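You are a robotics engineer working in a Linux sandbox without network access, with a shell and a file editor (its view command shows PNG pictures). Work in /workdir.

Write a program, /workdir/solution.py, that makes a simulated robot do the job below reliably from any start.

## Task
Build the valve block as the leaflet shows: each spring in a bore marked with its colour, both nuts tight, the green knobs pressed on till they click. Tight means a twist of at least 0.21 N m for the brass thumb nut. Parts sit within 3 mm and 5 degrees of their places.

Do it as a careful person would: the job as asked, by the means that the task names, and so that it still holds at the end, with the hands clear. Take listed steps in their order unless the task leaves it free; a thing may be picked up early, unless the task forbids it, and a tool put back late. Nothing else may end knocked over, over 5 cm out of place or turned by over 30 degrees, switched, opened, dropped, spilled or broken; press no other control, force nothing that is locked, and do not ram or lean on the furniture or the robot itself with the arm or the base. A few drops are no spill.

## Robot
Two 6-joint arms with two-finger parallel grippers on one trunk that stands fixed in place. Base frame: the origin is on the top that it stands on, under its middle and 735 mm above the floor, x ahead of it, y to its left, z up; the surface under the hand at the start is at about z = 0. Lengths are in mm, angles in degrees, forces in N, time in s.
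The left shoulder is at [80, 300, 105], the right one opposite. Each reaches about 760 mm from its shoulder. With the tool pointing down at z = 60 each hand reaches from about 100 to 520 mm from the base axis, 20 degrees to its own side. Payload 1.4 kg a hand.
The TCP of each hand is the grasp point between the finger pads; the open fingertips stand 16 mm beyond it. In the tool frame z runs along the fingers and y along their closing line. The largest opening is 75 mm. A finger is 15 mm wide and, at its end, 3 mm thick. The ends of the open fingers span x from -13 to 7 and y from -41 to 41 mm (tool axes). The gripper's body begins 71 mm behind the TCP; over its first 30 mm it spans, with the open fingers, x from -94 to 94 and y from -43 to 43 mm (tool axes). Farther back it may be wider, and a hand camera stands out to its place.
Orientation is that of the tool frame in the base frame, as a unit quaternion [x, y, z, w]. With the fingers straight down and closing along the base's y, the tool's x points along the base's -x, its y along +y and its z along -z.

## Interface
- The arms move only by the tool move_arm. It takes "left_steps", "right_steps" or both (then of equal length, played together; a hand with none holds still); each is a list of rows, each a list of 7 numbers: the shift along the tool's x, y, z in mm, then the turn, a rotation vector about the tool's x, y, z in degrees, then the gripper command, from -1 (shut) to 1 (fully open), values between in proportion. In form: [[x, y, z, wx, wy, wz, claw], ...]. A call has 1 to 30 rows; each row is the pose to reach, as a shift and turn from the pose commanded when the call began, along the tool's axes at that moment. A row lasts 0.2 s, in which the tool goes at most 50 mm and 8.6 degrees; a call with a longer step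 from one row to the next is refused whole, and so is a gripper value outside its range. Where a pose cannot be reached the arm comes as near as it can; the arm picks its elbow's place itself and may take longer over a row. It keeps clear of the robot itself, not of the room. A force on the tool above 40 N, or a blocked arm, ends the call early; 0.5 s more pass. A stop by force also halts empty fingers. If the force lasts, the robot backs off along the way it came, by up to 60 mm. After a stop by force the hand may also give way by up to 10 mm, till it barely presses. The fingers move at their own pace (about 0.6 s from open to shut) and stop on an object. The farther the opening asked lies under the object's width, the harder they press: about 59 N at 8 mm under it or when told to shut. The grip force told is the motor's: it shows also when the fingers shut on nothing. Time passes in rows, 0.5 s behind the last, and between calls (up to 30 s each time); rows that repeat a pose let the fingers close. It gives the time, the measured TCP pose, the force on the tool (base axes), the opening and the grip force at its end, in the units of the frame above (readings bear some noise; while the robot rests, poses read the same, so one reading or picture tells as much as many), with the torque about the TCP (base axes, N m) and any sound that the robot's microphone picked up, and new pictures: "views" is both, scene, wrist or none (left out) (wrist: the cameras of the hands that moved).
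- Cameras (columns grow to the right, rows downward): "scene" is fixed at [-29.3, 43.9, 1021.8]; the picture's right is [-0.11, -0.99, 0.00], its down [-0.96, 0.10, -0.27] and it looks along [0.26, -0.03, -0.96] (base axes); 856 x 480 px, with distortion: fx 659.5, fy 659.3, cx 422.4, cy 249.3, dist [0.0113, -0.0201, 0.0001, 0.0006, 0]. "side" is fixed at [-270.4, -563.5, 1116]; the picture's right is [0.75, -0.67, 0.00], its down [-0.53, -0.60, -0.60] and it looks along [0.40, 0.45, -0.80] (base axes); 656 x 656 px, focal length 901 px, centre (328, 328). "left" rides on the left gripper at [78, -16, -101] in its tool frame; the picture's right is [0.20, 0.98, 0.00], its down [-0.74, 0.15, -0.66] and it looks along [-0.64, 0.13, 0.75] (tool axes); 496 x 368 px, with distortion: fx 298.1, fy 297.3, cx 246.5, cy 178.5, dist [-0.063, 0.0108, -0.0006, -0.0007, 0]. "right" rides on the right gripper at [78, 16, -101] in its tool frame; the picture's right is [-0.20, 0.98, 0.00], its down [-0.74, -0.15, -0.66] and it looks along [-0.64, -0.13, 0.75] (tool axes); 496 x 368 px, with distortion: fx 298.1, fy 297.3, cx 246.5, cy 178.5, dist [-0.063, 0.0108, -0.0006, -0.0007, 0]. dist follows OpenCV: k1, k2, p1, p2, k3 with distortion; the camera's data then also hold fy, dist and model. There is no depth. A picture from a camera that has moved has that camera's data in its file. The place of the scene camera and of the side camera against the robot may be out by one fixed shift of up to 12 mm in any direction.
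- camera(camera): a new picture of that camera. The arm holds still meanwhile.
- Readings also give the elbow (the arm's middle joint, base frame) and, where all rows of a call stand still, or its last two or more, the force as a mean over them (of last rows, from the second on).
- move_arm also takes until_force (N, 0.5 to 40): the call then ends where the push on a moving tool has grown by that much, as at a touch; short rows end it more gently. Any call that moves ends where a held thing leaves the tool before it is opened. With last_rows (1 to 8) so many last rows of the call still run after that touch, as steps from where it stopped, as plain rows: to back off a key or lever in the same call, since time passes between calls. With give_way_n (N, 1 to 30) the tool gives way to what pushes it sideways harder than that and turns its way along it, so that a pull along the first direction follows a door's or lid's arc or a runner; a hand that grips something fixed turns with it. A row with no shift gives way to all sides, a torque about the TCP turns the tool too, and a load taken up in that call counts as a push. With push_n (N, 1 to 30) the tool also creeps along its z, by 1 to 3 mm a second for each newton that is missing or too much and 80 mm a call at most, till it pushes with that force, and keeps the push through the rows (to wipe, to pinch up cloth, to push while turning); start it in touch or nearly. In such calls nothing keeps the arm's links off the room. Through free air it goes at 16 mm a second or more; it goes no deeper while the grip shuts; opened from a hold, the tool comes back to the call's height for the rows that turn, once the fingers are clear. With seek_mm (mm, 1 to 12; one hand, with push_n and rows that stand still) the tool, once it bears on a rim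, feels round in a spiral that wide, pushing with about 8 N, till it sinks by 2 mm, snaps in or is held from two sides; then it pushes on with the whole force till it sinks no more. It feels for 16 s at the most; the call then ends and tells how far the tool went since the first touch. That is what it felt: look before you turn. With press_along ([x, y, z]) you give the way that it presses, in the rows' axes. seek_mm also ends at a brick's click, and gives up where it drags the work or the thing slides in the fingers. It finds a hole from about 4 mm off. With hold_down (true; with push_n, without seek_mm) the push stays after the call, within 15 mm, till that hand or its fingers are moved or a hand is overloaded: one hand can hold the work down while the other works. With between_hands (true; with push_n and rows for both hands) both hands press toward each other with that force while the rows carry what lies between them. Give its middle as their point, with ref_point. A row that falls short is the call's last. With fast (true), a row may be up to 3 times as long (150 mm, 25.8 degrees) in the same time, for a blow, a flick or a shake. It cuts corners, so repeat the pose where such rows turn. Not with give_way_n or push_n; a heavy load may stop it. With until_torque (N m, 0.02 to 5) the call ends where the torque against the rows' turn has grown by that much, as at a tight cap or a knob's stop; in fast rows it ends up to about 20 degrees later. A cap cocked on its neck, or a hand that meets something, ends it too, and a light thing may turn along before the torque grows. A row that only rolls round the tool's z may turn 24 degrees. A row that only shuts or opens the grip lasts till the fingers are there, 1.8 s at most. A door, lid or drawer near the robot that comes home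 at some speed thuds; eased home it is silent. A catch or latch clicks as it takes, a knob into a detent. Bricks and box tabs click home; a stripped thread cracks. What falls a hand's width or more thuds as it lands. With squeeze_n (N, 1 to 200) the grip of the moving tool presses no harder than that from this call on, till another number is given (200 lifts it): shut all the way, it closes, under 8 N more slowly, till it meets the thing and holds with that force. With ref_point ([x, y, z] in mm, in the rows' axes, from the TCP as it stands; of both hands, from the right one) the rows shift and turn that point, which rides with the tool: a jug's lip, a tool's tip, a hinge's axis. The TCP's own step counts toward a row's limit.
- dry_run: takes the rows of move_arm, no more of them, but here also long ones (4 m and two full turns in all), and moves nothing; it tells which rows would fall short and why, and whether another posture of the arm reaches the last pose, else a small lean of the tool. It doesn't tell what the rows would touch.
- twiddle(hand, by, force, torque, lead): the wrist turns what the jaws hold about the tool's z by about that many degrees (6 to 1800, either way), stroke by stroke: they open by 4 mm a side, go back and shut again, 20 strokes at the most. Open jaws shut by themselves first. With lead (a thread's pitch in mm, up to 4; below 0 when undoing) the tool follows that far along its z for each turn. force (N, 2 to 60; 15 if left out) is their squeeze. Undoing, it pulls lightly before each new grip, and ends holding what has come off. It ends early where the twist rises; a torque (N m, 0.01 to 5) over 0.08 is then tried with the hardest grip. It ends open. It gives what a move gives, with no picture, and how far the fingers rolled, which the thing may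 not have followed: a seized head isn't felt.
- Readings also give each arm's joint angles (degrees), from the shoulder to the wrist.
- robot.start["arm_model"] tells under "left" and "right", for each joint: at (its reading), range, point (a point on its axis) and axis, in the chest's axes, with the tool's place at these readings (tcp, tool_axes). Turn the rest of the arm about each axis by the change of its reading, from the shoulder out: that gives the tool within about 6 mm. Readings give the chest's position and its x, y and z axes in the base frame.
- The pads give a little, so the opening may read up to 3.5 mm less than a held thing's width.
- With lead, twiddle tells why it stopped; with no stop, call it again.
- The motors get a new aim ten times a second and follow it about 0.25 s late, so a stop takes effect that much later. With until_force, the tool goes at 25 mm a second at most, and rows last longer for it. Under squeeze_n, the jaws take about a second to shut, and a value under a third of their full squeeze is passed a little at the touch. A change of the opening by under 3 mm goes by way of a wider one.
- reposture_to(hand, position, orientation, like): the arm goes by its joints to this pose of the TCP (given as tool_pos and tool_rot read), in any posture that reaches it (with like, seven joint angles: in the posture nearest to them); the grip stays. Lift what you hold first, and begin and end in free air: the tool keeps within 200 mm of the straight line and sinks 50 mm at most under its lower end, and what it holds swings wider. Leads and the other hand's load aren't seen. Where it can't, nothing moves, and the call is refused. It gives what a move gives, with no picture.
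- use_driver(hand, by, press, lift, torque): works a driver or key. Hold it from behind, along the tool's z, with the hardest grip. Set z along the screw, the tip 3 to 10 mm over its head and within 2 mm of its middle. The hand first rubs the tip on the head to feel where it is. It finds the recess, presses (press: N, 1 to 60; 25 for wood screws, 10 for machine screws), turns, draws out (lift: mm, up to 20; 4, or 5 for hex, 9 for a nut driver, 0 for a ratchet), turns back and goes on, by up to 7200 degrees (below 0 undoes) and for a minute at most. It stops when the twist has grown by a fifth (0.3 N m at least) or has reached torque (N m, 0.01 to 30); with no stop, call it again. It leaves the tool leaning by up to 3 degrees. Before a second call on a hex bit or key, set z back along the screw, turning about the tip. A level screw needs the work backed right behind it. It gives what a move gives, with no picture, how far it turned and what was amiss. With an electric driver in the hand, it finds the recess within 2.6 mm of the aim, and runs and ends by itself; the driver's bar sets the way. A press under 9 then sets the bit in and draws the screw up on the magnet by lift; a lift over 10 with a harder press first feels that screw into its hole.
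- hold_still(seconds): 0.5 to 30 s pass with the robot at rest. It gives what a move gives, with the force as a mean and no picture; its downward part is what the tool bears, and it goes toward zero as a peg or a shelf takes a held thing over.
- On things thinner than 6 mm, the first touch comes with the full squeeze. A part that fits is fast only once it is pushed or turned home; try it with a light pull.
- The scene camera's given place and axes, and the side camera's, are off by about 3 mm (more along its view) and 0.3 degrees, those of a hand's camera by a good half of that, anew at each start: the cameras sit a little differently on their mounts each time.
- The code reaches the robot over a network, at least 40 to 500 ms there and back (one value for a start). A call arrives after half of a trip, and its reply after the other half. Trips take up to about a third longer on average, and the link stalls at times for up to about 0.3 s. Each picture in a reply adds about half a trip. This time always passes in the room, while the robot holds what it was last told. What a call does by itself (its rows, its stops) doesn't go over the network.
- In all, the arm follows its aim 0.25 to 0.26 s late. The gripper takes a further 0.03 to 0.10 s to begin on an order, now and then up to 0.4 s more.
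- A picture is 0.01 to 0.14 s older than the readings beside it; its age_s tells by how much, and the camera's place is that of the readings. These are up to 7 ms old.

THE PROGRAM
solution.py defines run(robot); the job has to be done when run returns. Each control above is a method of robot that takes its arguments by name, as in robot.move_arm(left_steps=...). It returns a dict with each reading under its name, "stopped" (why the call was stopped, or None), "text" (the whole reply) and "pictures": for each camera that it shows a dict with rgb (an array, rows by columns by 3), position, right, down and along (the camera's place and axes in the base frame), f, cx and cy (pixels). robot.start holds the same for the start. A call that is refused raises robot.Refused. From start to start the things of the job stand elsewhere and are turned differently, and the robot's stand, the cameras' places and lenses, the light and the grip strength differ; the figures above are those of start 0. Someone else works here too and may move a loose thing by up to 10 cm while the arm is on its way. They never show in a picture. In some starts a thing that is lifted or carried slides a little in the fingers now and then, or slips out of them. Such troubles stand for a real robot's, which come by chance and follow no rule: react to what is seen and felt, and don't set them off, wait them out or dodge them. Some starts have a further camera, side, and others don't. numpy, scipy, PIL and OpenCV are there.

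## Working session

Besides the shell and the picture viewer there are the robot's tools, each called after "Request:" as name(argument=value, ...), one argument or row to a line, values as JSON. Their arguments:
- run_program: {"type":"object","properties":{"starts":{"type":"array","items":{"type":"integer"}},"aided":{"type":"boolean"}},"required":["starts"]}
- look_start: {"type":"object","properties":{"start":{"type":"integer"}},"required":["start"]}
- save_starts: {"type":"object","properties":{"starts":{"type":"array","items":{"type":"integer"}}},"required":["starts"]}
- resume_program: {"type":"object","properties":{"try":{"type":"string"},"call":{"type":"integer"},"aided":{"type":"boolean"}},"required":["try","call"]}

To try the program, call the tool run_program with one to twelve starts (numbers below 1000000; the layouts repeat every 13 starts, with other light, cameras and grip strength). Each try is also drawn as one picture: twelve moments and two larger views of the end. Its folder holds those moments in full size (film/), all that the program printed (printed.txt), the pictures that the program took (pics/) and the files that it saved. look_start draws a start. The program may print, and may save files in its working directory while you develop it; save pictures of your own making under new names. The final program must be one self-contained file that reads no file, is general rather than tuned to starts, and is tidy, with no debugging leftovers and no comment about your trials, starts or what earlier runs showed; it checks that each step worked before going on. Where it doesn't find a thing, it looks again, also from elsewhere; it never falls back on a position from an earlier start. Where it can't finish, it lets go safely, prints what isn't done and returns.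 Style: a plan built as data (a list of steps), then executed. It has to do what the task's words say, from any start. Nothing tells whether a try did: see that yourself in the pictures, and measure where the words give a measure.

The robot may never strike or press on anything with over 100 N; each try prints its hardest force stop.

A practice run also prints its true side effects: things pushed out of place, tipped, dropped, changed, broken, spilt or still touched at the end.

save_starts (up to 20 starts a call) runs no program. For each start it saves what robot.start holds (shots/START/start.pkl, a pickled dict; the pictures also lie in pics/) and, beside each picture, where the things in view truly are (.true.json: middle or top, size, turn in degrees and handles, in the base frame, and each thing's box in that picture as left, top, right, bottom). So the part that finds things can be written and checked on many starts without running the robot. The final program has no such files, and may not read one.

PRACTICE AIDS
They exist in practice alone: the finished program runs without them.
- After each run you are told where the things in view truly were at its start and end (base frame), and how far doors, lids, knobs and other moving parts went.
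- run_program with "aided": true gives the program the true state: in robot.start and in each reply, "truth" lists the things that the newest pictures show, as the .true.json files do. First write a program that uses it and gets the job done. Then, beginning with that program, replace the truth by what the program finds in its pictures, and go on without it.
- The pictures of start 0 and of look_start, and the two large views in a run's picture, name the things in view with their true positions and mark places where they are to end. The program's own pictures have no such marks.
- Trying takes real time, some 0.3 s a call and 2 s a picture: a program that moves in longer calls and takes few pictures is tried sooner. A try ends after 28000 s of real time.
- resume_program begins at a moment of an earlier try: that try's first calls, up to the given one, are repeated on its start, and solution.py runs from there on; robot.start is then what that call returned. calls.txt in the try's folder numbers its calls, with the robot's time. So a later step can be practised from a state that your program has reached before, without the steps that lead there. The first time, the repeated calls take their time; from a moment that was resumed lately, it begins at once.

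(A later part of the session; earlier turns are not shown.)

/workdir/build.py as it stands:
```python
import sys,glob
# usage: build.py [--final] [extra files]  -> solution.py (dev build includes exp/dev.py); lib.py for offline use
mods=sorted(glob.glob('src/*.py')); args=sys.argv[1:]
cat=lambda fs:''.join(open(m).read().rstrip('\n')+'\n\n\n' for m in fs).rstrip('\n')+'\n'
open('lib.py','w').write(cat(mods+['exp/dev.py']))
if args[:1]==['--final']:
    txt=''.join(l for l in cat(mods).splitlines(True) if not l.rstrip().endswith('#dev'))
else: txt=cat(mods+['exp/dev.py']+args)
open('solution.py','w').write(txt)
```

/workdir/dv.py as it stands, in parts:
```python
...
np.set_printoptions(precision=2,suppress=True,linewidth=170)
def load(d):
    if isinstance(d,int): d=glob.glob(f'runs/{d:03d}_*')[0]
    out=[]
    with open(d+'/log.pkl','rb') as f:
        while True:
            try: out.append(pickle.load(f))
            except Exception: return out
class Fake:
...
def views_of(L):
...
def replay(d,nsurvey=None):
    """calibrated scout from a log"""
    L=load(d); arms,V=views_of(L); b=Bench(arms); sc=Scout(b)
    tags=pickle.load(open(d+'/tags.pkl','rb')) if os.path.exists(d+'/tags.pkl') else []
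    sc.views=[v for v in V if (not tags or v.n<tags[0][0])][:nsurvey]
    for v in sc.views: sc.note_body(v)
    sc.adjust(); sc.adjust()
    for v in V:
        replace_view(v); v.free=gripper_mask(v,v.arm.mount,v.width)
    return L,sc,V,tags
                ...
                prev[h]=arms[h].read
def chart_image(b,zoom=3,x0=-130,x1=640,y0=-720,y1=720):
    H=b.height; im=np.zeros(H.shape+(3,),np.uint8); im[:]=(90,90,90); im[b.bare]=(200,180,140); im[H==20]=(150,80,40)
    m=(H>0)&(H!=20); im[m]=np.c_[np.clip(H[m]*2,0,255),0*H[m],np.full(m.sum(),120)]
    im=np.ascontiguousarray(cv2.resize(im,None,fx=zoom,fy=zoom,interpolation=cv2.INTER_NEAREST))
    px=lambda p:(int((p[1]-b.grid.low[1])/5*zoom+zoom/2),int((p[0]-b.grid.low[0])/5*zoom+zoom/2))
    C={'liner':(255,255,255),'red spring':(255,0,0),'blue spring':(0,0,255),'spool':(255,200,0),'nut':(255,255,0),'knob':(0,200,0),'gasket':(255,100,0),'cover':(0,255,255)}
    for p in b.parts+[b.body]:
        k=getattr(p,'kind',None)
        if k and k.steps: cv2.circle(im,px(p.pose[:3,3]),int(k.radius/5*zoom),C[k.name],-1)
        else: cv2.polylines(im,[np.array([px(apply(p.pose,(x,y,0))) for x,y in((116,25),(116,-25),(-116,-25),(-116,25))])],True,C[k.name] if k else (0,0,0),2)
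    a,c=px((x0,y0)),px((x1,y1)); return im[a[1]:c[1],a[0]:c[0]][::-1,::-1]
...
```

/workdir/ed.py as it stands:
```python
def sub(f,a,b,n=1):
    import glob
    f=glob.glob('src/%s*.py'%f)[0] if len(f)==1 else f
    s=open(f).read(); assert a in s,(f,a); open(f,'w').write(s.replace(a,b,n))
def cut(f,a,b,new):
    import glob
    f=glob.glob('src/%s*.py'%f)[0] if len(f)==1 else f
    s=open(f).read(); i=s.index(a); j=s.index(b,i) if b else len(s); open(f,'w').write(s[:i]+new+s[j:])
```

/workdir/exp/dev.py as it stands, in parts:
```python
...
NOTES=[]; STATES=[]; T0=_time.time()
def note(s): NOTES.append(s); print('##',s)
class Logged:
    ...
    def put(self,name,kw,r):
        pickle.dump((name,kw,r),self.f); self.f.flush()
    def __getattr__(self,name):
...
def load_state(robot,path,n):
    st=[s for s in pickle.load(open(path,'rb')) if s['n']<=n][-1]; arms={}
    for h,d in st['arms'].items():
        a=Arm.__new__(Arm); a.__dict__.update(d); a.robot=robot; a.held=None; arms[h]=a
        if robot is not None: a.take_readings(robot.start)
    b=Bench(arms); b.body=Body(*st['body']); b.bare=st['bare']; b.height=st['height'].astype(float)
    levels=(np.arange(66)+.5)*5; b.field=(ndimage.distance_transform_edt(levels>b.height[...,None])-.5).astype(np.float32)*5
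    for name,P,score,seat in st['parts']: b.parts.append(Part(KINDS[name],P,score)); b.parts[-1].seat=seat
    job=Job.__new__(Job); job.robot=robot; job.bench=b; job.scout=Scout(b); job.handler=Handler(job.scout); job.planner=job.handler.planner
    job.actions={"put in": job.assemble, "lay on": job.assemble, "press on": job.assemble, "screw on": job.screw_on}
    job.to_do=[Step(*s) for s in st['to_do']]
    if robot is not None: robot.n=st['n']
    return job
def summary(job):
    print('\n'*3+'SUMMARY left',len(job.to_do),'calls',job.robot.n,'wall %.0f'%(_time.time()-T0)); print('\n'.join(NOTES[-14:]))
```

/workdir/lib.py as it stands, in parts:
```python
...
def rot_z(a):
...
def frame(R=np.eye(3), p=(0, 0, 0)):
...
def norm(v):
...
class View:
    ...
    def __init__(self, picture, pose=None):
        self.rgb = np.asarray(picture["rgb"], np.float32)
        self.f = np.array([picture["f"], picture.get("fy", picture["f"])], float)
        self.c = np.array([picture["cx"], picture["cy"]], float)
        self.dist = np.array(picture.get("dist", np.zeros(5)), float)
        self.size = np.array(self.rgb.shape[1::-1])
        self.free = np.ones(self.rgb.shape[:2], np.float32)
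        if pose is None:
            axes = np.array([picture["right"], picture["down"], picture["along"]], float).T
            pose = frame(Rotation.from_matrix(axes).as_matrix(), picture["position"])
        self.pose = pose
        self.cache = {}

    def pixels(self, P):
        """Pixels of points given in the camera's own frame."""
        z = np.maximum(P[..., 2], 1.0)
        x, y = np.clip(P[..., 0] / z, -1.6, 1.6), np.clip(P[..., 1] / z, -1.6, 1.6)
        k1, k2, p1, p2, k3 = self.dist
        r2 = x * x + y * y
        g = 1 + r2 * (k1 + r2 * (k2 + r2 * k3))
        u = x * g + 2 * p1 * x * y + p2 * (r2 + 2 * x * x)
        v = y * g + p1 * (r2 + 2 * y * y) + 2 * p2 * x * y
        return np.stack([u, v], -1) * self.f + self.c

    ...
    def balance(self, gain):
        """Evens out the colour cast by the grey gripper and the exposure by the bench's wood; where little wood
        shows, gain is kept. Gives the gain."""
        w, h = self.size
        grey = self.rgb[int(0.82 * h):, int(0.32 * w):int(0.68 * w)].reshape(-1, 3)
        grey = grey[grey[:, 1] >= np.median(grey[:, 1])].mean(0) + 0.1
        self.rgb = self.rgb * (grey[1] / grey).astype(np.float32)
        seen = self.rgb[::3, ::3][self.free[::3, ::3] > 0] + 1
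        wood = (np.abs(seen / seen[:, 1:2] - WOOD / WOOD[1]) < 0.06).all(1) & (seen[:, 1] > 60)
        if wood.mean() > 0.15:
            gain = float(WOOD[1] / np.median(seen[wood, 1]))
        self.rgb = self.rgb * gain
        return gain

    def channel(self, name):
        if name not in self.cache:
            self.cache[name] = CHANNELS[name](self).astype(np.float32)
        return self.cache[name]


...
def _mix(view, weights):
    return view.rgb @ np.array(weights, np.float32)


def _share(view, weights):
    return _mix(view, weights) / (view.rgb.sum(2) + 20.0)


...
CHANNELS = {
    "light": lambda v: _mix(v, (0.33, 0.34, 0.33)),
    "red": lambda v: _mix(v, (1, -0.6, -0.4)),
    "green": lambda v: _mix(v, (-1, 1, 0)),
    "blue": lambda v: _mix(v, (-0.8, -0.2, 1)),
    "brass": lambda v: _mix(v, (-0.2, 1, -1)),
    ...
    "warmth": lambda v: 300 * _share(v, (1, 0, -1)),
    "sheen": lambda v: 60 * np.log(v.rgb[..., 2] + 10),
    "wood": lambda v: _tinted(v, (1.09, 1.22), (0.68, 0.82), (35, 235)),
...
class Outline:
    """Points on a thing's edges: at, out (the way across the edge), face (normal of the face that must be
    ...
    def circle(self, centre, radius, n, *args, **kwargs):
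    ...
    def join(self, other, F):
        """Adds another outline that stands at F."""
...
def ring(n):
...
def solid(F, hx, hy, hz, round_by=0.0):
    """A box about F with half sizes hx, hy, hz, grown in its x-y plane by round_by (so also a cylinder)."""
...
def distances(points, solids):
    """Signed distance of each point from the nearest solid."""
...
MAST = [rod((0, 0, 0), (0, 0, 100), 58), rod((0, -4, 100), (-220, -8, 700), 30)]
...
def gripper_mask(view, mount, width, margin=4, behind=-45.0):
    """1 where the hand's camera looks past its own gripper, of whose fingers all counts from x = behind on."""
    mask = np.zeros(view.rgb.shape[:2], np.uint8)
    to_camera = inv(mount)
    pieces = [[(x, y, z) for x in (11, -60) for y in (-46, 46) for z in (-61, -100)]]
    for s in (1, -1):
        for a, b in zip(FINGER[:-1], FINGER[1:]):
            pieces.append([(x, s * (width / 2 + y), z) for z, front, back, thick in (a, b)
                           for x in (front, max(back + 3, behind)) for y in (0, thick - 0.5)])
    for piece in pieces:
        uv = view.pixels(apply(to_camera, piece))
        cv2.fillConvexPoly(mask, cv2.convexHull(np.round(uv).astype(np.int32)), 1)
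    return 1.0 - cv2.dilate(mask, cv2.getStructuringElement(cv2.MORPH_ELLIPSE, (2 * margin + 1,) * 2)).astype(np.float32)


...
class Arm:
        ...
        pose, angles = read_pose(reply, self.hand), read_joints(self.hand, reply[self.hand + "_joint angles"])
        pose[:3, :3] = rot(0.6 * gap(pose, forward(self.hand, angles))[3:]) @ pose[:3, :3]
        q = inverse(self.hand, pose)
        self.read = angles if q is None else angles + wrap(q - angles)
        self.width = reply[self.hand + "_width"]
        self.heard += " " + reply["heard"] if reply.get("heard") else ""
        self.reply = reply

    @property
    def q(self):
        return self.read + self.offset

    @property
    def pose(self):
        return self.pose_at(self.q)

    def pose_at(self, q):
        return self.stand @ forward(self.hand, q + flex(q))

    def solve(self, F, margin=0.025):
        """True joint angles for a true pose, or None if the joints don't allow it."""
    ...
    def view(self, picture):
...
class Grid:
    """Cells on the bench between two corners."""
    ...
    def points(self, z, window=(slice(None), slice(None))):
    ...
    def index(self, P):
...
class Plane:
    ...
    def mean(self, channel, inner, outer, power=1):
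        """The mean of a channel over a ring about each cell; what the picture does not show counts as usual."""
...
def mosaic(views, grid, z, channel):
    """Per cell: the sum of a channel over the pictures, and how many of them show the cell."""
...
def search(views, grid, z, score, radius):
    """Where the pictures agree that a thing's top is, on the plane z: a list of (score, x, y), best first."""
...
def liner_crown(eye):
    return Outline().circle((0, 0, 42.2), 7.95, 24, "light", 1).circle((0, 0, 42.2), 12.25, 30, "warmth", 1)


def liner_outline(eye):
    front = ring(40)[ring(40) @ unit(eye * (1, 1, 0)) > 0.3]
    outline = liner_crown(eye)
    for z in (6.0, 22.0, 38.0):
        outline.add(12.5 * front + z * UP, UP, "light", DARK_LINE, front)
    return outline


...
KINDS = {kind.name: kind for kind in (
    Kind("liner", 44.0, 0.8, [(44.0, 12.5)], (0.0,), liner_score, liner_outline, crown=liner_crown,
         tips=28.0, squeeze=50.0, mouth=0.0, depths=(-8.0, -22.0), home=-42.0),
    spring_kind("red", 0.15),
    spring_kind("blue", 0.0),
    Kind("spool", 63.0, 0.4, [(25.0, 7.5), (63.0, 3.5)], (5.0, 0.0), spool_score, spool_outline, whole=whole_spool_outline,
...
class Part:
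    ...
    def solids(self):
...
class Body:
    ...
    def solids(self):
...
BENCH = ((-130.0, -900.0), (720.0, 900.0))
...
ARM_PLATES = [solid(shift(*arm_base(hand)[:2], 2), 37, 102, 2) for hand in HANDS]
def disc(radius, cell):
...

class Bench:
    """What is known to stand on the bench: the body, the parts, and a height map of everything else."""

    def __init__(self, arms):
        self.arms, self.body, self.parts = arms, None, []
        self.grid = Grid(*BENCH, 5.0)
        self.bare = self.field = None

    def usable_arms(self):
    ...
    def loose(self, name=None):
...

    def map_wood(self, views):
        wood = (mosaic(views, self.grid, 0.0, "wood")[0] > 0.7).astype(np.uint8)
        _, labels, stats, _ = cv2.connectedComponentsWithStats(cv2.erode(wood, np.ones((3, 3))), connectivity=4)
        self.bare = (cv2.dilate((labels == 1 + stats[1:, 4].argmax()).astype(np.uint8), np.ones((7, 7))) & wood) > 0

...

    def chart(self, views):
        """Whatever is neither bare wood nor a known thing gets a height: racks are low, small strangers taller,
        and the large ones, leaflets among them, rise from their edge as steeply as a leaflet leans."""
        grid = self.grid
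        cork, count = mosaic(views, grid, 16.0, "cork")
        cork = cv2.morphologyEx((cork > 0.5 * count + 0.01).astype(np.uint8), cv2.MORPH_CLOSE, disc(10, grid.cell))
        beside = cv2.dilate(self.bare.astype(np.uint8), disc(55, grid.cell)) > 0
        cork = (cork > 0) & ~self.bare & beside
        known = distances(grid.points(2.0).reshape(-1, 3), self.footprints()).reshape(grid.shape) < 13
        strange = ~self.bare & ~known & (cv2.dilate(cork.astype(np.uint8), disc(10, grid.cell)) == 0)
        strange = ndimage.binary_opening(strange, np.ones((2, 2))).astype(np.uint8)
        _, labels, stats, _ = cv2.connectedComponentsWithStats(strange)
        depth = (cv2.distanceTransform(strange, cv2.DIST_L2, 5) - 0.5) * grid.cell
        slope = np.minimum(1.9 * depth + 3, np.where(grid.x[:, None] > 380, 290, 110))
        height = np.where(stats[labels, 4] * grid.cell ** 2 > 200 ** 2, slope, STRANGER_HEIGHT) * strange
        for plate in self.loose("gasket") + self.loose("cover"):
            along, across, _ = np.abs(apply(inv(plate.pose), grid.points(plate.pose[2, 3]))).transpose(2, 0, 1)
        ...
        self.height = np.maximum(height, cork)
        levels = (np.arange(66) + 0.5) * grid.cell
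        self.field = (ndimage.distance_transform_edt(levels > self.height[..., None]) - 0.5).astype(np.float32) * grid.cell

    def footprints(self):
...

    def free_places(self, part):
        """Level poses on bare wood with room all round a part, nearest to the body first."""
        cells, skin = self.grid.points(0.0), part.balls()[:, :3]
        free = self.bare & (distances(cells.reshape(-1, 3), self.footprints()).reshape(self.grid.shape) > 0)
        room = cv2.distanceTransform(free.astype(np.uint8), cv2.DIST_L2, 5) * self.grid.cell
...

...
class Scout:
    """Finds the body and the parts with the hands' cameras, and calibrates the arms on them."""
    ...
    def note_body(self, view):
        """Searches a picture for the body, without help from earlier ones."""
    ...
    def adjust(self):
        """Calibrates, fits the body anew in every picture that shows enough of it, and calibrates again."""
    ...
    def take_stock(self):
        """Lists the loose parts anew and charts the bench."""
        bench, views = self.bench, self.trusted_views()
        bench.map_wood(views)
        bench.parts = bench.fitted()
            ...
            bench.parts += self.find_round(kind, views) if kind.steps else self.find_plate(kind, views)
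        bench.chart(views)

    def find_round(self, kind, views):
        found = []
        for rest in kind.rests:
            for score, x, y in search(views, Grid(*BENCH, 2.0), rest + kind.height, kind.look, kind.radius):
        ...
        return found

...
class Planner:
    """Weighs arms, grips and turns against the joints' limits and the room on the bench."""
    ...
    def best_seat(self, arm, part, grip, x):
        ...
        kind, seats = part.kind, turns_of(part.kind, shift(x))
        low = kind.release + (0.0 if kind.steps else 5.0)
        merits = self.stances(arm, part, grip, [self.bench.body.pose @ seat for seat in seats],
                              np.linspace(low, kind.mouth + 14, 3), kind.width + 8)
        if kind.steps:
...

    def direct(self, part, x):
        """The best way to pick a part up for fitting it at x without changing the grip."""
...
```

```bash
cd /workdir && python3 - <<'EOF'
from ed import *
sub('k','''        low = kind.release + (0.0 if kind.steps else 5.0)
''','')
sub('k','np.linspace(low, kind.mouth + 14, 3)','np.linspace(kind.release + 6, kind.mouth + 14, 3)')
sub('b','''        self.cache = {}
''','')
sub('b','''    def channel(self, name):
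        if name not in self.cache:
            self.cache[name] = CHANNELS[name](self).astype(np.float32)
        return self.cache[name]
''','''    @functools.lru_cache(maxsize=24)
    def channel(self, name):
        return CHANNELS[name](self).astype(np.float32)
''')
sub('h','''    return Outline().circle((0, 0, 42.2), 7.95, 24, "light", 1).circle((0, 0, 42.2), 12.25, 30, "warmth", 1)''','''    return Outline().circle((0, 0, 42.2), 7.95, 24, "light", 1)''')
sub('h','    outline = liner_crown(eye)\n','    outline = liner_crown(eye).circle((0, 0, 42.2), 12.25, 30, "warmth", 1)\n')
cut('i','    def map_wood','    def chart','''    def map_surfaces(self, views):
        """Marks the bench's bare wood, and the cork of the racks and rests on it."""
        wood = (mosaic(views, self.grid, 0.0, "wood")[0] > 0.7).astype(np.uint8)
        _, labels, stats, _ = cv2.connectedComponentsWithStats(cv2.erode(wood, np.ones((3, 3))), connectivity=4)
        self.bare = (cv2.dilate((labels == 1 + stats[1:, 4].argmax()).astype(np.uint8), np.ones((7, 7))) & wood) > 0
        cork, count = mosaic(views, self.grid, 16.0, "cork")
        cork = cv2.morphologyEx((cork > 0.5 * count + 0.01).astype(np.uint8), cv2.MORPH_CLOSE, disc(10, self.grid.cell))
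        self.cork = (cork > 0) & ~self.bare & (cv2.dilate(self.bare.astype(np.uint8), disc(55, self.grid.cell)) > 0)

    def share_round(self, surface, x, y, radius):
        """The share of a circle that lies on that surface."""
        return float(surface[self.grid.index((x, y, 0) + radius * ring(32))].mean())

''')
cut('i','        grid = self.grid\n        cork, count','        known =','        grid, cork = self.grid, self.cork.copy()\n')
sub('i','def chart(self, views):','def chart(self):')
sub('i','self.bare = self.field = None','self.bare = self.cork = self.height = self.field = None')
sub('j','bench.map_wood(views)','bench.map_surfaces(views)')
sub('j','bench.chart(views)','bench.chart()')
cut('j','        found = []\n        for rest in kind.rests:','                    doubts','''        bench, found = self.bench, []
        for rest in kind.rests:
            for score, x, y in search(views, Grid(*BENCH, 2.0), rest + kind.height, kind.look, kind.radius):
                borne = bench.share_round(bench.cork if rest else bench.bare, x, y, kind.radius + 10) > 0.3
                apart = distances(np.array([(x, y, 25.0)]), bench.body.solids() + [s for p in found for s in p.solids()])[0]
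                if score > 0.35 and borne and apart > kind.radius - 3 and bench.share_round(bench.bare, x, y, 110) > 0.15:
''')
sub('exp/dev.py',"pickle.dump((name,kw,r),self.f)","pickle.dump((name,kw,dict(r,wall=_time.time()-T0,cpu=_time.process_time())),self.f)")
sub('exp/dev.py',"'wall %.0f'%(_time.time()-T0)); print('\\n'.join(NOTES[-14:]))","'wall %.0f cpu %.0f'%(_time.time()-T0,_time.process_time()),'MB',__import__('resource').getrusage(0).ru_maxrss//1024); print('\\n'.join(NOTES[-14:]))")
sub('exp/dev.py',"    print('\\n'*3+'SUMMARY","    print(' \\n'*900+'SUMMARY")
sub('exp/dev.py',"def note(s)","ATTEMPTS=4\ndef note(s)")
EOF
python3 build.py; cat > t1.py <<'EOF'
from dv import *
import sys,time,resource
for d in sys.argv[1:]:
    L=load('runs/'+d)[:63]; arms,V=views_of(L); del L; b=Bench(arms); sc=Scout(b); sc.views=V[:52]; t=time.time()
    for v in sc.views: sc.note_body(v)
    sc.adjust(); print('adjust %.0fs'%(time.time()-t)); t=time.time(); sc.take_stock(); print(d,'stock %.0fs'%(time.time()-t),b.body.pose[:3,3],resource.getrusage(0).ru_maxrss//1024)
    for k in KINDS: print(' ',k,' '.join('(%.0f,%.0f,%.0f %.2f)'%(*p.pose[:3,3],p.score) for p in b.loose(k)))
    P=Planner(b)
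    for k,x in (('liner',57.),('red spring',57.)):
        t=time.time(); R=[P.direct(p,x) for p in b.loose(k)]
        print('   plan',k,['%.2f%s'%(r.merit,r.arm.hand[0] if r.arm else '') for r in R],'%.1fs'%(time.time()-t))
    cv2.imwrite('v/chart_%s.png'%d,chart_image(b)[...,::-1])
EOF
sed -i 's/^def load(d):/def load(d,most=10**6):/; s/        while True:\n            try: out/XX/' dv.py && python3 - <<'EOF'
from ed import *
sub('dv.py',"        while True:\n            try: out.append(pickle.load(f))\n            except Exception: return out","        while len(out)<most:\n            try: out.append(pickle.load(f))\n            except Exception: break\n    return out")
sub('t1.py',"load('runs/'+d)[:63]","load('runs/'+d,63)")
EOF
(python3 t1.py 021_start28 > o0.txt 2>&1 & python3 t1.py 021_start16 > o1.txt 2>&1; wait); cat o0.txt o1.txt
```

```text
adjust 2s
021_start28 stock 18s [259.68  -2.26  50.  ] 487
  liner (320,34,0 0.91) (194,32,0 0.87) (418,56,0 0.77) (208,160,0 0.76) (216,-456,0 0.58) (218,-568,0 0.39) (220,-502,0 0.37)
  red spring (246,-288,20 0.93) (248,-204,20 0.80)
  blue spring (246,-250,20 0.90) (248,-168,20 0.61)
  spool (298,-246,5 0.83) (300,-206,5 0.81) (300,-290,5 0.77) (300,-168,5 0.74) (296,-262,5 0.39) (392,-520,0 0.18) (404,-512,0 0.16) (414,-496,0 0.16)
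  gasket (314,259,11 1.00)
  cover (417,-104,-0 1.00)
  nut (402,-310,0 0.85) (156,-64,0 0.60)
  knob (386,-256,0 0.97) (496,-326,0 0.94) (170,-192,0 0.88) (332,-44,0 0.83)
   plan liner ['0.88l', '0.90r', '0.80l', '0.88l', '0.75r', '0.90r', '0.91r'] 4.0s
   plan red spring ['0.92r', '0.91r'] 0.5s
adjust 1s
021_start16 stock 19s [259.83 -99.03  50.  ] 479
  liner (358,-164,0 0.90) (238,328,0 0.83) (150,168,0 0.80) (478,-142,0 0.72) (218,-536,0 0.42) (212,-598,0 0.39)
  red spring (340,-276,20 0.95) (336,-358,20 0.85)
  blue spring (340,-238,20 0.95) (338,-318,20 0.82)
  spool (394,-240,5 0.90) (392,-280,5 0.87) (390,-320,5 0.85) (388,-358,5 0.82) (380,-236,5 0.42) (252,-360,0 0.16)
  gasket (333,104,13 1.00)
  cover (321,188,15 1.00)
  nut (248,-348,0 0.83) (166,-352,0 0.81)
  knob (128,-156,0 0.98) (436,-16,0 0.97) (446,-66,0 0.96) (344,-434,0 0.96)
   plan liner ['0.97r', '0.92l', '0.91l', '0.90r', '0.95r', '0.96r'] 2.2s
   plan red spring ['0.96r', '0.97r'] 0.5s
```

View /workdir/v/chart_021_start28.png

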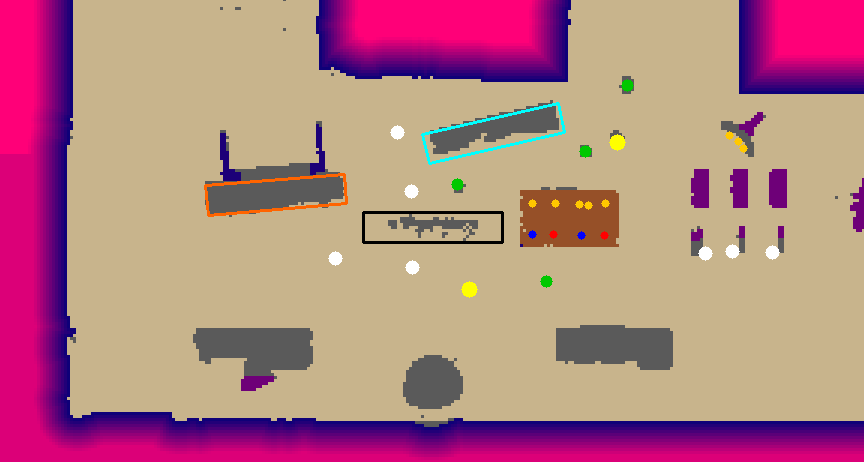

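```bash
cd /workdir && python3 - <<'EOF'
from ed import *
sub('b','''        self.rgb = np.asarray(picture["rgb"], np.float32)
''','''        self.raw, self.gains = np.asarray(picture["rgb"]), np.ones(3, np.float32)
''')
sub('b','np.array(self.rgb.shape[1::-1])','np.array(self.raw.shape[1::-1])')
sub('b','np.ones(self.rgb.shape[:2], np.float32)','np.ones(self.raw.shape[:2], np.float32)')
sub('c','np.zeros(view.rgb.shape[:2], np.uint8)','np.zeros(view.raw.shape[:2], np.uint8)')
sub('b','''    def pixels(self, P):''','''    @property
    def rgb(self):
        return cv2.transform(self.raw.astype(np.float32), np.diag(self.gains))

    def pixels(self, P):''')
sub('b','grey = self.rgb[int(0.82','grey = self.raw[int(0.82')
sub('b','        self.rgb = self.rgb * (grey[1] / grey).astype(np.float32)\n','        self.gains = (grey[1] / grey).astype(np.float32)\n')
sub('b','        self.rgb = self.rgb * gain\n','        self.gains = self.gains * np.float32(gain)\n')
sub('b','''    return view.rgb @ np.array(weights, np.float32)''','''    return cv2.transform(view.raw.astype(np.float32), (view.gains * np.array(weights, np.float32))[None])''')
sub('b','(view.rgb.sum(2) + 20.0)','(_mix(view, (1, 1, 1)) + 20.0)')
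sub('b','np.log(v.rgb[..., 2] + 10)','np.log(_mix(v, (0, 0, 1)) + 10)')
sub('i','known = distances(grid.points(2.0).reshape(-1, 3), self.footprints()).reshape(grid.shape) < 13','known = self.from_footprints() < 13')
sub('i','free = self.bare & (distances(cells.reshape(-1, 3), self.footprints()).reshape(self.grid.shape) > 0)','free = self.bare & (self.from_footprints() > 0)')
cut('i','        levels = (np.arange(66)','    def free_places','''        self.field = distance_field(self.height, grid.cell)

    def from_footprints(self):
        """For each cell, how far it is from under the nearest known thing."""
        cells, nearest = self.grid.points(0.0).reshape(-1, 3), np.inf
        for s in MAST[:1] + ARM_PLATES + [s for thing in [self.body] + self.parts for s in thing.solids()]:
            flat = solid(frame(rot_z(math.atan2(s[3], s[0])), (s[9], s[10], 0)), s[12], s[13], 50, s[15])
            nearest = np.minimum(nearest, distances(cells, [flat]))
        return nearest.reshape(self.grid.shape)

''')
sub('i','class Bench:','''def distance_field(height, cell, levels=66):
    """For each cell and level above a height map, the distance from it."""
    layers = []
    for level in range(levels):
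        layers.append(cv2.distanceTransform(((level + 0.5) * cell > height).astype(np.uint8), cv2.DIST_L2, 0).clip(0, 1e3) ** 2)
    field = [functools.reduce(np.minimum, (layers[low] + (level - low) ** 2 for low in range(level + 1))) for level in range(levels)]
    return (np.sqrt(np.dstack(field)) - 0.5) * np.float32(cell)


class Bench:''')
cut('j','                apart = distances(','                    doubts','''                apart = distances(np.array([(x, y, 25.0)]), bench.body.solids())[0] > kind.radius - 3
                apart &= all(norm(other.pose[:2, 3] - (x, y)) > 21 for other in found)
                if score > 0.35 and borne and apart and bench.share_round(bench.bare, x, y, 110) > 0.15:
''')
sub('exp/dev.py',"levels=(np.arange(66)+.5)*5; b.field=(ndimage.distance_transform_edt(levels>b.height[...,None])-.5).astype(np.float32)*5","b.field=distance_field(b.height,5.)")
EOF
python3 build.py; sed -i 's/del L; //; s/arms,V=views_of(L); b=/arms,V=views_of(L); del L; b=/' t1.py; cat >> t1.py <<'EOF'
    levels=(np.arange(66)+.5)*5; print('MB',resource.getrusage(0).ru_maxrss//1024,b.field.dtype,np.abs((ndimage.distance_transform_edt(levels>b.height[...,None])-.5)*5-b.field).max())
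EOF
python3 t1.py 021_start28; free -m | head -2
```

```text
adjust 2s
021_start28 stock 15s [259.68  -2.25  50.  ] 254
  liner (320,34,0 0.91) (194,32,0 0.87) (418,56,0 0.77) (208,160,0 0.76) (216,-456,0 0.58) (218,-568,0 0.39) (220,-502,0 0.37)
  red spring (246,-288,20 0.93) (248,-204,20 0.80) (290,-510,0 0.14)
  blue spring (246,-250,20 0.90) (248,-168,20 0.61)
  spool (298,-246,5 0.83) (300,-206,5 0.81) (300,-290,5 0.77) (300,-168,5 0.74) (392,-520,0 0.18) (414,-496,0 0.16)
  gasket (314,259,11 1.00)
  cover (417,-104,-0 1.00)
  nut (402,-310,0 0.85) (156,-64,0 0.60)
  knob (386,-256,0 0.97) (496,-326,0 0.94) (170,-192,0 0.88) (332,-44,0 0.83)
   plan liner ['0.88l', '0.90r', '0.80l', '0.88l', '0.75r', '0.90r', '0.91r'] 2.7s
   plan red spring ['0.92r', '0.91r', '0.40r'] 1.4s
MB 254 float32 3.519114193295536e-05
               total        used        free      shared  buff/cache   available
Mem:            3984         327        3490          13         391        3656
```

Request:
run_program(
  starts=[39,40,42,43,44,45,46,47,48,49,50,51],
  aided=true,
)

```text
start 39: the program ran to its end; ended at 1791 s after 660 calls; force stops 0; side effects: none; picture: runs/022_start39/film.png
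truly, at the start (base frame, mm): valve liner middle [322.0, 127.0, 22.0], turned -74.0 degrees; valve spring middle [230.0, -148.0, 29.0], turned -95.0 degrees; valve spool middle [286.0, -114.0, 37.0], turned -95.0 degrees; valve liner middle [376.0, -85.0, 22.0], turned 2.0 degrees; valve spring middle [234.0, -109.0, 29.0], turned -95.0 degrees; valve spool middle [282.0, -153.0, 37.0], turned -95.0 degrees; valve liner middle [226.0, 389.0, 22.0], turned -151.0 degrees; valve spring middle [227.0, -188.0, 29.0], turned -95.0 degrees; valve spool middle [278.0, -193.0, 37.0], turned -95.0 degrees; valve liner middle [307.0, 34.0, 22.0], turned -86.0 degrees; valve spring middle [223.0, -228.0, 29.0], turned -95.0 degrees; valve spool middle [275.0, -233.0, 37.0], turned -95.0 degrees; fibre gasket middle [297.0, 285.0, 15.0], turned -92.0 degrees; valve cover middle [238.0, 251.0, 21.0], turned 178.0 degrees; spool knob middle [224.0, 231.0, 8.0], turned -61.0 degrees; spool knob middle [-17.0, -150.0, 8.0], turned -164.0 degrees
truly, at the end (base frame, mm): valve liner middle [210.0, 69.0, 30.0], turned -44.0 degrees; valve spring middle [209.0, -7.0, 17.0], turned -136.0 degrees; valve spool middle [210.0, -7.0, 58.0], turned -136.0 degrees; valve liner middle [210.0, -7.0, 30.0], turned -34.0 degrees; valve spring middle [209.0, 68.0, 17.0], turned -153.0 degrees; valve spool middle [210.0, 31.0, 58.0], turned 44.0 degrees; valve liner middle [210.0, 107.0, 30.0], turned 180.0 degrees; valve spring middle [210.0, 31.0, 17.0], turned -124.0 degrees; valve spool middle [210.0, 69.0, 58.0], turned 54.0 degrees; valve liner middle [210.0, 31.0, 30.0], turned -66.0 degrees; valve spring middle [211.0, 107.0, 17.0], turned 65.0 degrees; valve spool middle [210.0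, 107.0, 58.0], turned -95.0 degrees; fibre gasket middle [210.0, 50.0, 51.0], turned -90.0 degrees; valve cover middle [210.0, 50.0, 58.0], turned 90.0 degrees; spool knob middle [210.0, 107.0, 88.0], turned -41.0 degrees; spool knob middle [210.0, 31.0, 88.0], turned -134.0 degrees
] w 20.7 | slid 1.0 27 [ 0.09 -0.01 -0.26] -0.8
  body 0.78 219 [ 0.01 -0.88 -0.4 ] [ 0.08  0.16 -0.1 ]
  over miss [-0.4   0.08 -0.63] -0.24
  peck [ 0.  0. 34.] [ 0.23 -0.39 34.26] [-0.1, 0.0, 0.9]
  push 2.0 [ 0.57 -0.06 -1.24] [0.2, 0.2, 1.6] 
  push 4.0 [-0.14  0.52 -4.1 ] [0.6, -1.6, 3.7]  snap
  body 0.83 245 [ 0.98 -0.05 -0.53] [0.01 0.18 0.09]
  height knob 0.94 49 [0.37 0.26 0.18]
The valve block is built.
 
 
 
 
 
 
 
 
 
 
 
 
 
 
 
 
 
 
 
 
 
 
 
 
 
 
 
 
 
 
 
 
 
 
 
 
 
 
 
 
 
 
 
 
 
 
 
 
 
 
 
 
 
 
 
 
 
 
 
 
 
 
 
 
 
 
 
 
 
 
 
 
 
 
 
 
 
 
 
 
 
 
 
 
 
 
 
 
 
 
 
 
 
 
 
 
 
 
 
 
 
 
 
 
 
 
 
 
 
 
 
 
 
 
 
 
 
 
 
 
 
 
 
 
 
 
 
 
 
 
 
 
 
 
 
 
 
 
 
 
 
 
 
 
 
 
 
 
 
 
 
 
 
 
 
 
 
 
 
 
 
 
 
 
 
 
 
 
 
 
 
 
 
 
 
 
 
 
 
 
 
 
 
 
 
 
 
 
 
 
 
 
 
 
 
 
 
 
 
 
 
 
 
 
 
 
 
 
 
 
 
 
 
 
 
 
 
 
 
 
 
 
 
 
 
 
 
 
 
 
 
 
 
 
 
 
 
 
 
 
 
 
 
 
 
 
 
 
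 
 
 
 
 
 
 
 
 
 
 
 
 
 
 
 
 
 
 
 
 
 
 
 
 
 
 
 
 
 
 
 
 
 
 
 
 
 
 
 
 
 
 
 
 
 
 
 
 
 
 
 
 
 
 
 
 
 
 
 
 
 
 
 
 
 
 
 
 
 
 
 
 
 
 
 
 
 
 
 
 
 
 
 
 
 
 
 
 
 
 
 
 
 
 
 
 
 
 
 
 
 
 
 
 
 
 
 
 
 
 
 
 
 
 
 
 
 
 
 
 
 
 
 
 
 
 
 
 
 
 
 
 
 
 
 
 
 
 
 
 
 
 
 
 
 
 
 
 
 
 
 
 
 
 
 
 
 
 
 
 
 
 
 
 
 
 
 
 
 
 
 
 
 
 
 
 
 
 
 
 
 
 
 
 
 
 
 
 
 
 
 
 
 
 
 
 
 
 
 
 
 
 
 
 
 
 
 
 
 
 
 
 
 
 
 
 
 
 
 
 
 
 
 
 
 
 
 
 
 
 
 
 
 
 
 
 
 
 
 
 
 
 
 
 
 
 
 
 
 
 
 
 
 
 
 
 
 
 
 
 
 
 
 
 
 
 
 
 
 
 
 
 
 
 
 
 
 
 
 
 
 
 
 
 
 
 
 
 
 
 
 
 
 
 
 
 
 
 
 
 
 
 
 
 
 
 
 
 
 
 
 
 
 
 
 
 
 
 
 
 
 
 
 
 
 
 
 
 
 
 
 
 
 
 
 
 
 
 
 
 
 
 
 
 
 
 
 
 
 
 
 
 
 
 
 
 
 
 
 
 
 
 
 
 
 
 
 
 
 
 
 
 
 
 
 
 
 
 
 
 
 
 
 
 
 
 
 
 
 
 
 
 
 
 
 
 
 
 
 
 
 
 
 
 
 
 
 
 
 
 
 
 
 
 
 
 
 
 
 
 
 
 
 
 
 
 
 
 
 
 
 
 
 
 
 
 
 
 
 
 
 
 
 
 
 
 
 
 
 
 
 
 
 
 
 
 
 
 
 
 
 
 
 
 
 
 
 
 
 
 
 
 
 
 
 
 
 
 
 
 
 
 
 
 
 
 
 
 
 
 
 
 
 
 
 
 
 
 
 
 
 
 
 
 
 
 
 
 
 
 
 
 
 
 
 
 
 
 
 
 
 
 
 
 
 
 
 
 
 
 
 
 
 
 
 
 
 
 
 
 
 
 
 
 
 
 
 
 
 
 
 
 
 
 
 
 
 
 
 
 
 
 
 
 
 
 
 
 
 
 
 
 
 
 
 
 
 
 
 
 
 
 
 
 
 
 
 
 
 
 
 
 
 
 
 
 
 
 
 
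 
 
 
 
 
 
 
 
 
 
 
 
 
 
 
 
 
 
 
 
 
 
 
 
 
 
 
 
 
 
 
 
 
 
 
 
 
 
 
 
 
 
 
 
 
 
 
 
 
 
 
 
SUMMARY left 0 calls 660 wall 2753 cpu 105 MB 284
stock 8 2 2 5 1 1 2 3
TROUBLE call 60 liner -57.0: the liner is not where it was
stock 6 2 2 7 1 1 2 3
relay cover [239.46 253.4   15.02] -> [ 30. 120.   0.]
TROUBLE call 593 knob 57.0: no knob is to be seen
stock 7 2 2 5 1 1 2 4

start 40: the program ran to its end; ended at 1974 s after 677 calls; force stops 0; side effects: none; picture: runs/022_start40/film.png
truly, at the start (base frame, mm): valve liner middle [281.0, 170.0, 22.0], turned -31.0 degrees; valve spring middle [284.0, -321.0, 29.0], turned -71.0 degrees; valve spool middle [320.0, -266.0, 37.0], turned -71.0 degrees; valve liner middle [329.0, -170.0, 22.0], turned -123.0 degrees; valve spring middle [271.0, -283.0, 29.0], turned -71.0 degrees; valve spool middle [333.0, -304.0, 37.0], turned -71.0 degrees; valve liner middle [58.0, 131.0, 22.0], turned 140.0 degrees; valve spring middle [296.0, -359.0, 29.0], turned -71.0 degrees; valve spool middle [346.0, -342.0, 37.0], turned -71.0 degrees; valve liner middle [221.0, 251.0, 22.0], turned -178.0 degrees; valve spring middle [309.0, -396.0, 29.0], turned -71.0 degrees; valve spool middle [359.0, -380.0, 37.0], turned -71.0 degrees; fibre gasket middle [349.0, 151.0, 21.0], turned -86.0 degrees; valve cover middle [311.0, 325.0, 15.0], turned -96.0 degrees; spool knob middle [73.0, -172.0, 8.0], turned 173.0 degrees; spool knob middle [475.0, -447.0, 8.0], turned -56.0 degrees
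truly, at the end (base frame, mm): valve liner middle [260.0, -43.0, 30.0], turned -170.0 degrees; valve spring middle [260.0, -43.0, 17.0], turned -70.0 degrees; valve spool middle [260.0, -119.0, 58.0], turned -82.0 degrees; valve liner middle [260.0, -157.0, 30.0], turned -154.0 degrees; valve spring middle [260.0, -80.0, 17.0], turned -30.0 degrees; valve spool middle [260.0, -44.0, 58.0], turned -72.0 degrees; valve liner middle [260.0, -119.0, 30.0], turned 120.0 degrees; valve spring middle [260.0, -119.0, 17.0], turned -63.0 degrees; valve spool middle [260.0, -157.0, 58.0], turned -61.0 degrees; valve liner middle [260.0, -81.0, 30.0], turned 31.0 degrees; valve spring middle [259.0, -156.0, 17.0], turned -52.0 degrees; valve spool middle [260.0, -81.0, 58.0], turned -61.0 degrees; fibre gasket middle [260.0, -101.0, 51.0], turned -90.0 degrees; valve cover middle [260.0, -100.0, 58.0], turned 90.0 degrees; spool knob middle [260.0, -81.0, 88.0], turned 112.0 degrees; spool knob middle [260.0, -119.0, 88.0], turned -36.0 degrees
0.] tilt 16 yaw -110 gape 40 call 673
press on the knob: the right arm was stopped: out of reach
## TROUBLE call 675 knob 57.0: the right arm was stopped: out of reach
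Stopped: could not press on the knob. Not done: press on the knob.
 
 
 
 
 
 
 
 
 
 
 
 
 
 
 
 
 
 
 
 
 
 
 
 
 
 
 
 
 
 
 
 
 
 
 
 
 
 
 
 
 
 
 
 
 
 
 
 
 
 
 
 
 
 
 
 
 
 
 
 
 
 
 
 
 
 
 
 
 
 
 
 
 
 
 
 
 
 
 
 
 
 
 
 
 
 
 
 
 
 
 
 
 
 
 
 
 
 
 
 
 
 
 
 
 
 
 
 
 
 
 
 
 
 
 
 
 
 
 
 
 
 
 
 
 
 
 
 
 
 
 
 
 
 
 
 
 
 
 
 
 
 
 
 
 
 
 
 
 
 
 
 
 
 
 
 
 
 
 
 
 
 
 
 
 
 
 
 
 
 
 
 
 
 
 
 
 
 
 
 
 
 
 
 
 
 
 
 
 
 
 
 
 
 
 
 
 
 
 
 
 
 
 
 
 
 
 
 
 
 
 
 
 
 
 
 
 
 
 
 
 
 
 
 
 
 
 
 
 
 
 
 
 
 
 
 
 
 
 
 
 
 
 
 
 
 
 
 
 
 
 
 
 
 
 
 
 
 
 
 
 
 
 
 
 
 
 
 
 
 
 
 
 
 
 
 
 
 
 
 
 
 
 
 
 
 
 
 
 
 
 
 
 
 
 
 
 
 
 
 
 
 
 
 
 
 
 
 
 
 
 
 
 
 
 
 
 
 
 
 
 
 
 
 
 
 
 
 
 
 
 
 
 
 
 
 
 
 
 
 
 
 
 
 
 
 
 
 
 
 
 
 
 
 
 
 
 
 
 
 
 
 
 
 
 
 
 
 
 
 
 
 
 
 
 
 
 
 
 
 
 
 
 
 
 
 
 
 
 
 
 
 
 
 
 
 
 
 
 
 
 
 
 
 
 
 
 
 
 
 
 
 
 
 
 
 
 
 
 
 
 
 
 
 
 
 
 
 
 
 
 
 
 
 
 
 
 
 
 
 
 
 
 
 
 
 
 
 
 
 
 
 
 
 
 
 
 
 
 
 
 
 
 
 
 
 
 
 
 
 
 
 
 
 
 
 
 
 
 
 
 
 
 
 
 
 
 
 
 
 
 
 
 
 
 
 
 
 
 
 
 
 
 
 
 
 
 
 
 
 
 
 
 
 
 
 
 
 
 
 
 
 
 
 
 
 
 
 
 
 
 
 
 
 
 
 
 
 
 
 
 
 
 
 
 
 
 
 
 
 
 
 
 
 
 
 
 
 
 
 
 
 
 
 
 
 
 
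 
 
 
 
 
 
 
 
 
 
 
 
 
 
 
 
 
 
 
 
 
 
 
 
 
 
 
 
 
 
 
 
 
 
 
 
 
 
 
 
 
 
 
 
 
 
 
 
 
 
 
 
 
 
 
 
 
 
 
 
 
 
 
 
 
 
 
 
 
 
 
 
 
 
 
 
 
 
 
 
 
 
 
 
 
 
 
 
 
 
 
 
 
 
 
 
 
 
 
 
 
 
 
 
 
 
 
 
 
 
 
 
 
 
 
 
 
 
 
 
 
 
 
 
 
 
 
 
 
 
 
 
 
 
 
 
 
 
 
 
 
 
 
 
 
 
 
 
 
 
 
 
 
 
 
 
 
 
 
 
 
 
 
 
 
 
 
 
 
 
 
 
 
 
 
 
 
 
 
 
 
 
 
 
 
 
 
 
 
 
 
 
 
 
 
 
 
 
 
 
 
 
 
 
 
 
 
 
 
 
 
 
 
 
 
 
 
 
 
 
 
 
 
 
 
 
 
 
 
 
 
 
 
 
 
 
 
 
 
 
 
 
 
 
 
 
 
 
 
 
 
 
 
 
 
 
 
 
 
 
 
 
 
 
 
 
 
 
 
 
 
 
 
 
 
 
 
 
 
 
 
 
 
 
 
 
 
 
 
 
 
 
 
 
 
 
 
 
 
 
 
 
 
 
 
 
 
 
 
 
 
 
 
 
 
 
 
 
 
 
 
 
 
 
 
 
 
 
 
 
 
 
 
SUMMARY left 1 calls 677 wall 2976 cpu 120 MB 294
stock 4 2 2 5 1 1 2 4
relay cover [308.94 322.23   7.81] -> [150. -20.   0.]
TROUBLE call 525 knob 57.0: the right arm was stopped: out of reach
stock 4 2 2 5 1 1 2 4
TROUBLE call 575 knob 57.0: the right arm was stopped: out of reach
stock 4 2 2 5 1 1 2 4
TROUBLE call 625 knob 57.0: the right arm was stopped: out of reach
stock 4 2 2 4 1 1 2 4
TROUBLE call 675 knob 57.0: the right arm was stopped: out of reach

start 42: the program ran to its end; ended at 1798 s after 651 calls; force stops 0; side effects: none; picture: runs/022_start42/film.png
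truly, at the start (base frame, mm): valve liner middle [241.0, 325.0, 22.0], turned 129.0 degrees; valve spring middle [342.0, -278.0, 29.0], turned -92.0 degrees; valve spool middle [395.0, -240.0, 37.0], turned -92.0 degrees; valve liner middle [360.0, -166.0, 22.0], turned 48.0 degrees; valve spring middle [343.0, -239.0, 29.0], turned -92.0 degrees; valve spool middle [394.0, -280.0, 37.0], turned -92.0 degrees; valve liner middle [151.0, 167.0, 22.0], turned 164.0 degrees; valve spring middle [341.0, -318.0, 29.0], turned -92.0 degrees; valve spool middle [393.0, -320.0, 37.0], turned -92.0 degrees; valve liner middle [481.0, -142.0, 22.0], turned 90.0 degrees; valve spring middle [339.0, -358.0, 29.0], turned -92.0 degrees; valve spool middle [391.0, -360.0, 37.0], turned -92.0 degrees; fibre gasket middle [334.0, 103.0, 15.0], turned -88.0 degrees; valve cover middle [322.0, 186.0, 22.0], turned -151.0 degrees; spool knob middle [347.0, -436.0, 8.0], turned -144.0 degrees; spool knob middle [438.0, -17.0, 8.0], turned 119.0 degrees
truly, at the end (base frame, mm): valve liner middle [260.0, -119.0, 30.0], turned 89.0 degrees; valve spring middle [260.0, -157.0, 17.0], turned -87.0 degrees; valve spool middle [260.0, -81.0, 58.0], turned -102.0 degrees; valve liner middle [260.0, -157.0, 30.0], turned 28.0 degrees; valve spring middle [259.0, -120.0, 17.0], turned -102.0 degrees; valve spool middle [260.0, -119.0, 58.0], turned -92.0 degrees; valve liner middle [260.0, -81.0, 30.0], turned 55.0 degrees; valve spring middle [259.0, -81.0, 17.0], turned -97.0 degrees; valve spool middle [260.0, -157.0, 58.0], turned -92.0 degrees; valve liner middle [260.0, -43.0, 30.0], turned -38.0 degrees; valve spring middle [259.0, -43.0, 17.0], turned -67.0 degrees; valve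 spool middle [260.0, -43.0, 58.0], turned -82.0 degrees; fibre gasket middle [260.0, -100.0, 51.0], turned -90.0 degrees; valve cover middle [260.0, -100.0, 58.0], turned 90.0 degrees; spool knob middle [260.0, -119.0, 88.0], turned -114.0 degrees; spool knob middle [260.0, -43.0, 88.0], turned 179.0 degrees
0.04 -0.71 32.04] [1.6, 0.0, -1.0]
  push 2.0 [ 0.68  0.08 -3.54] [2.0, 1.0, 0.9]  snap
  body 0.81 257 [0.86 0.17 0.01] [-0.02  0.15  0.11]
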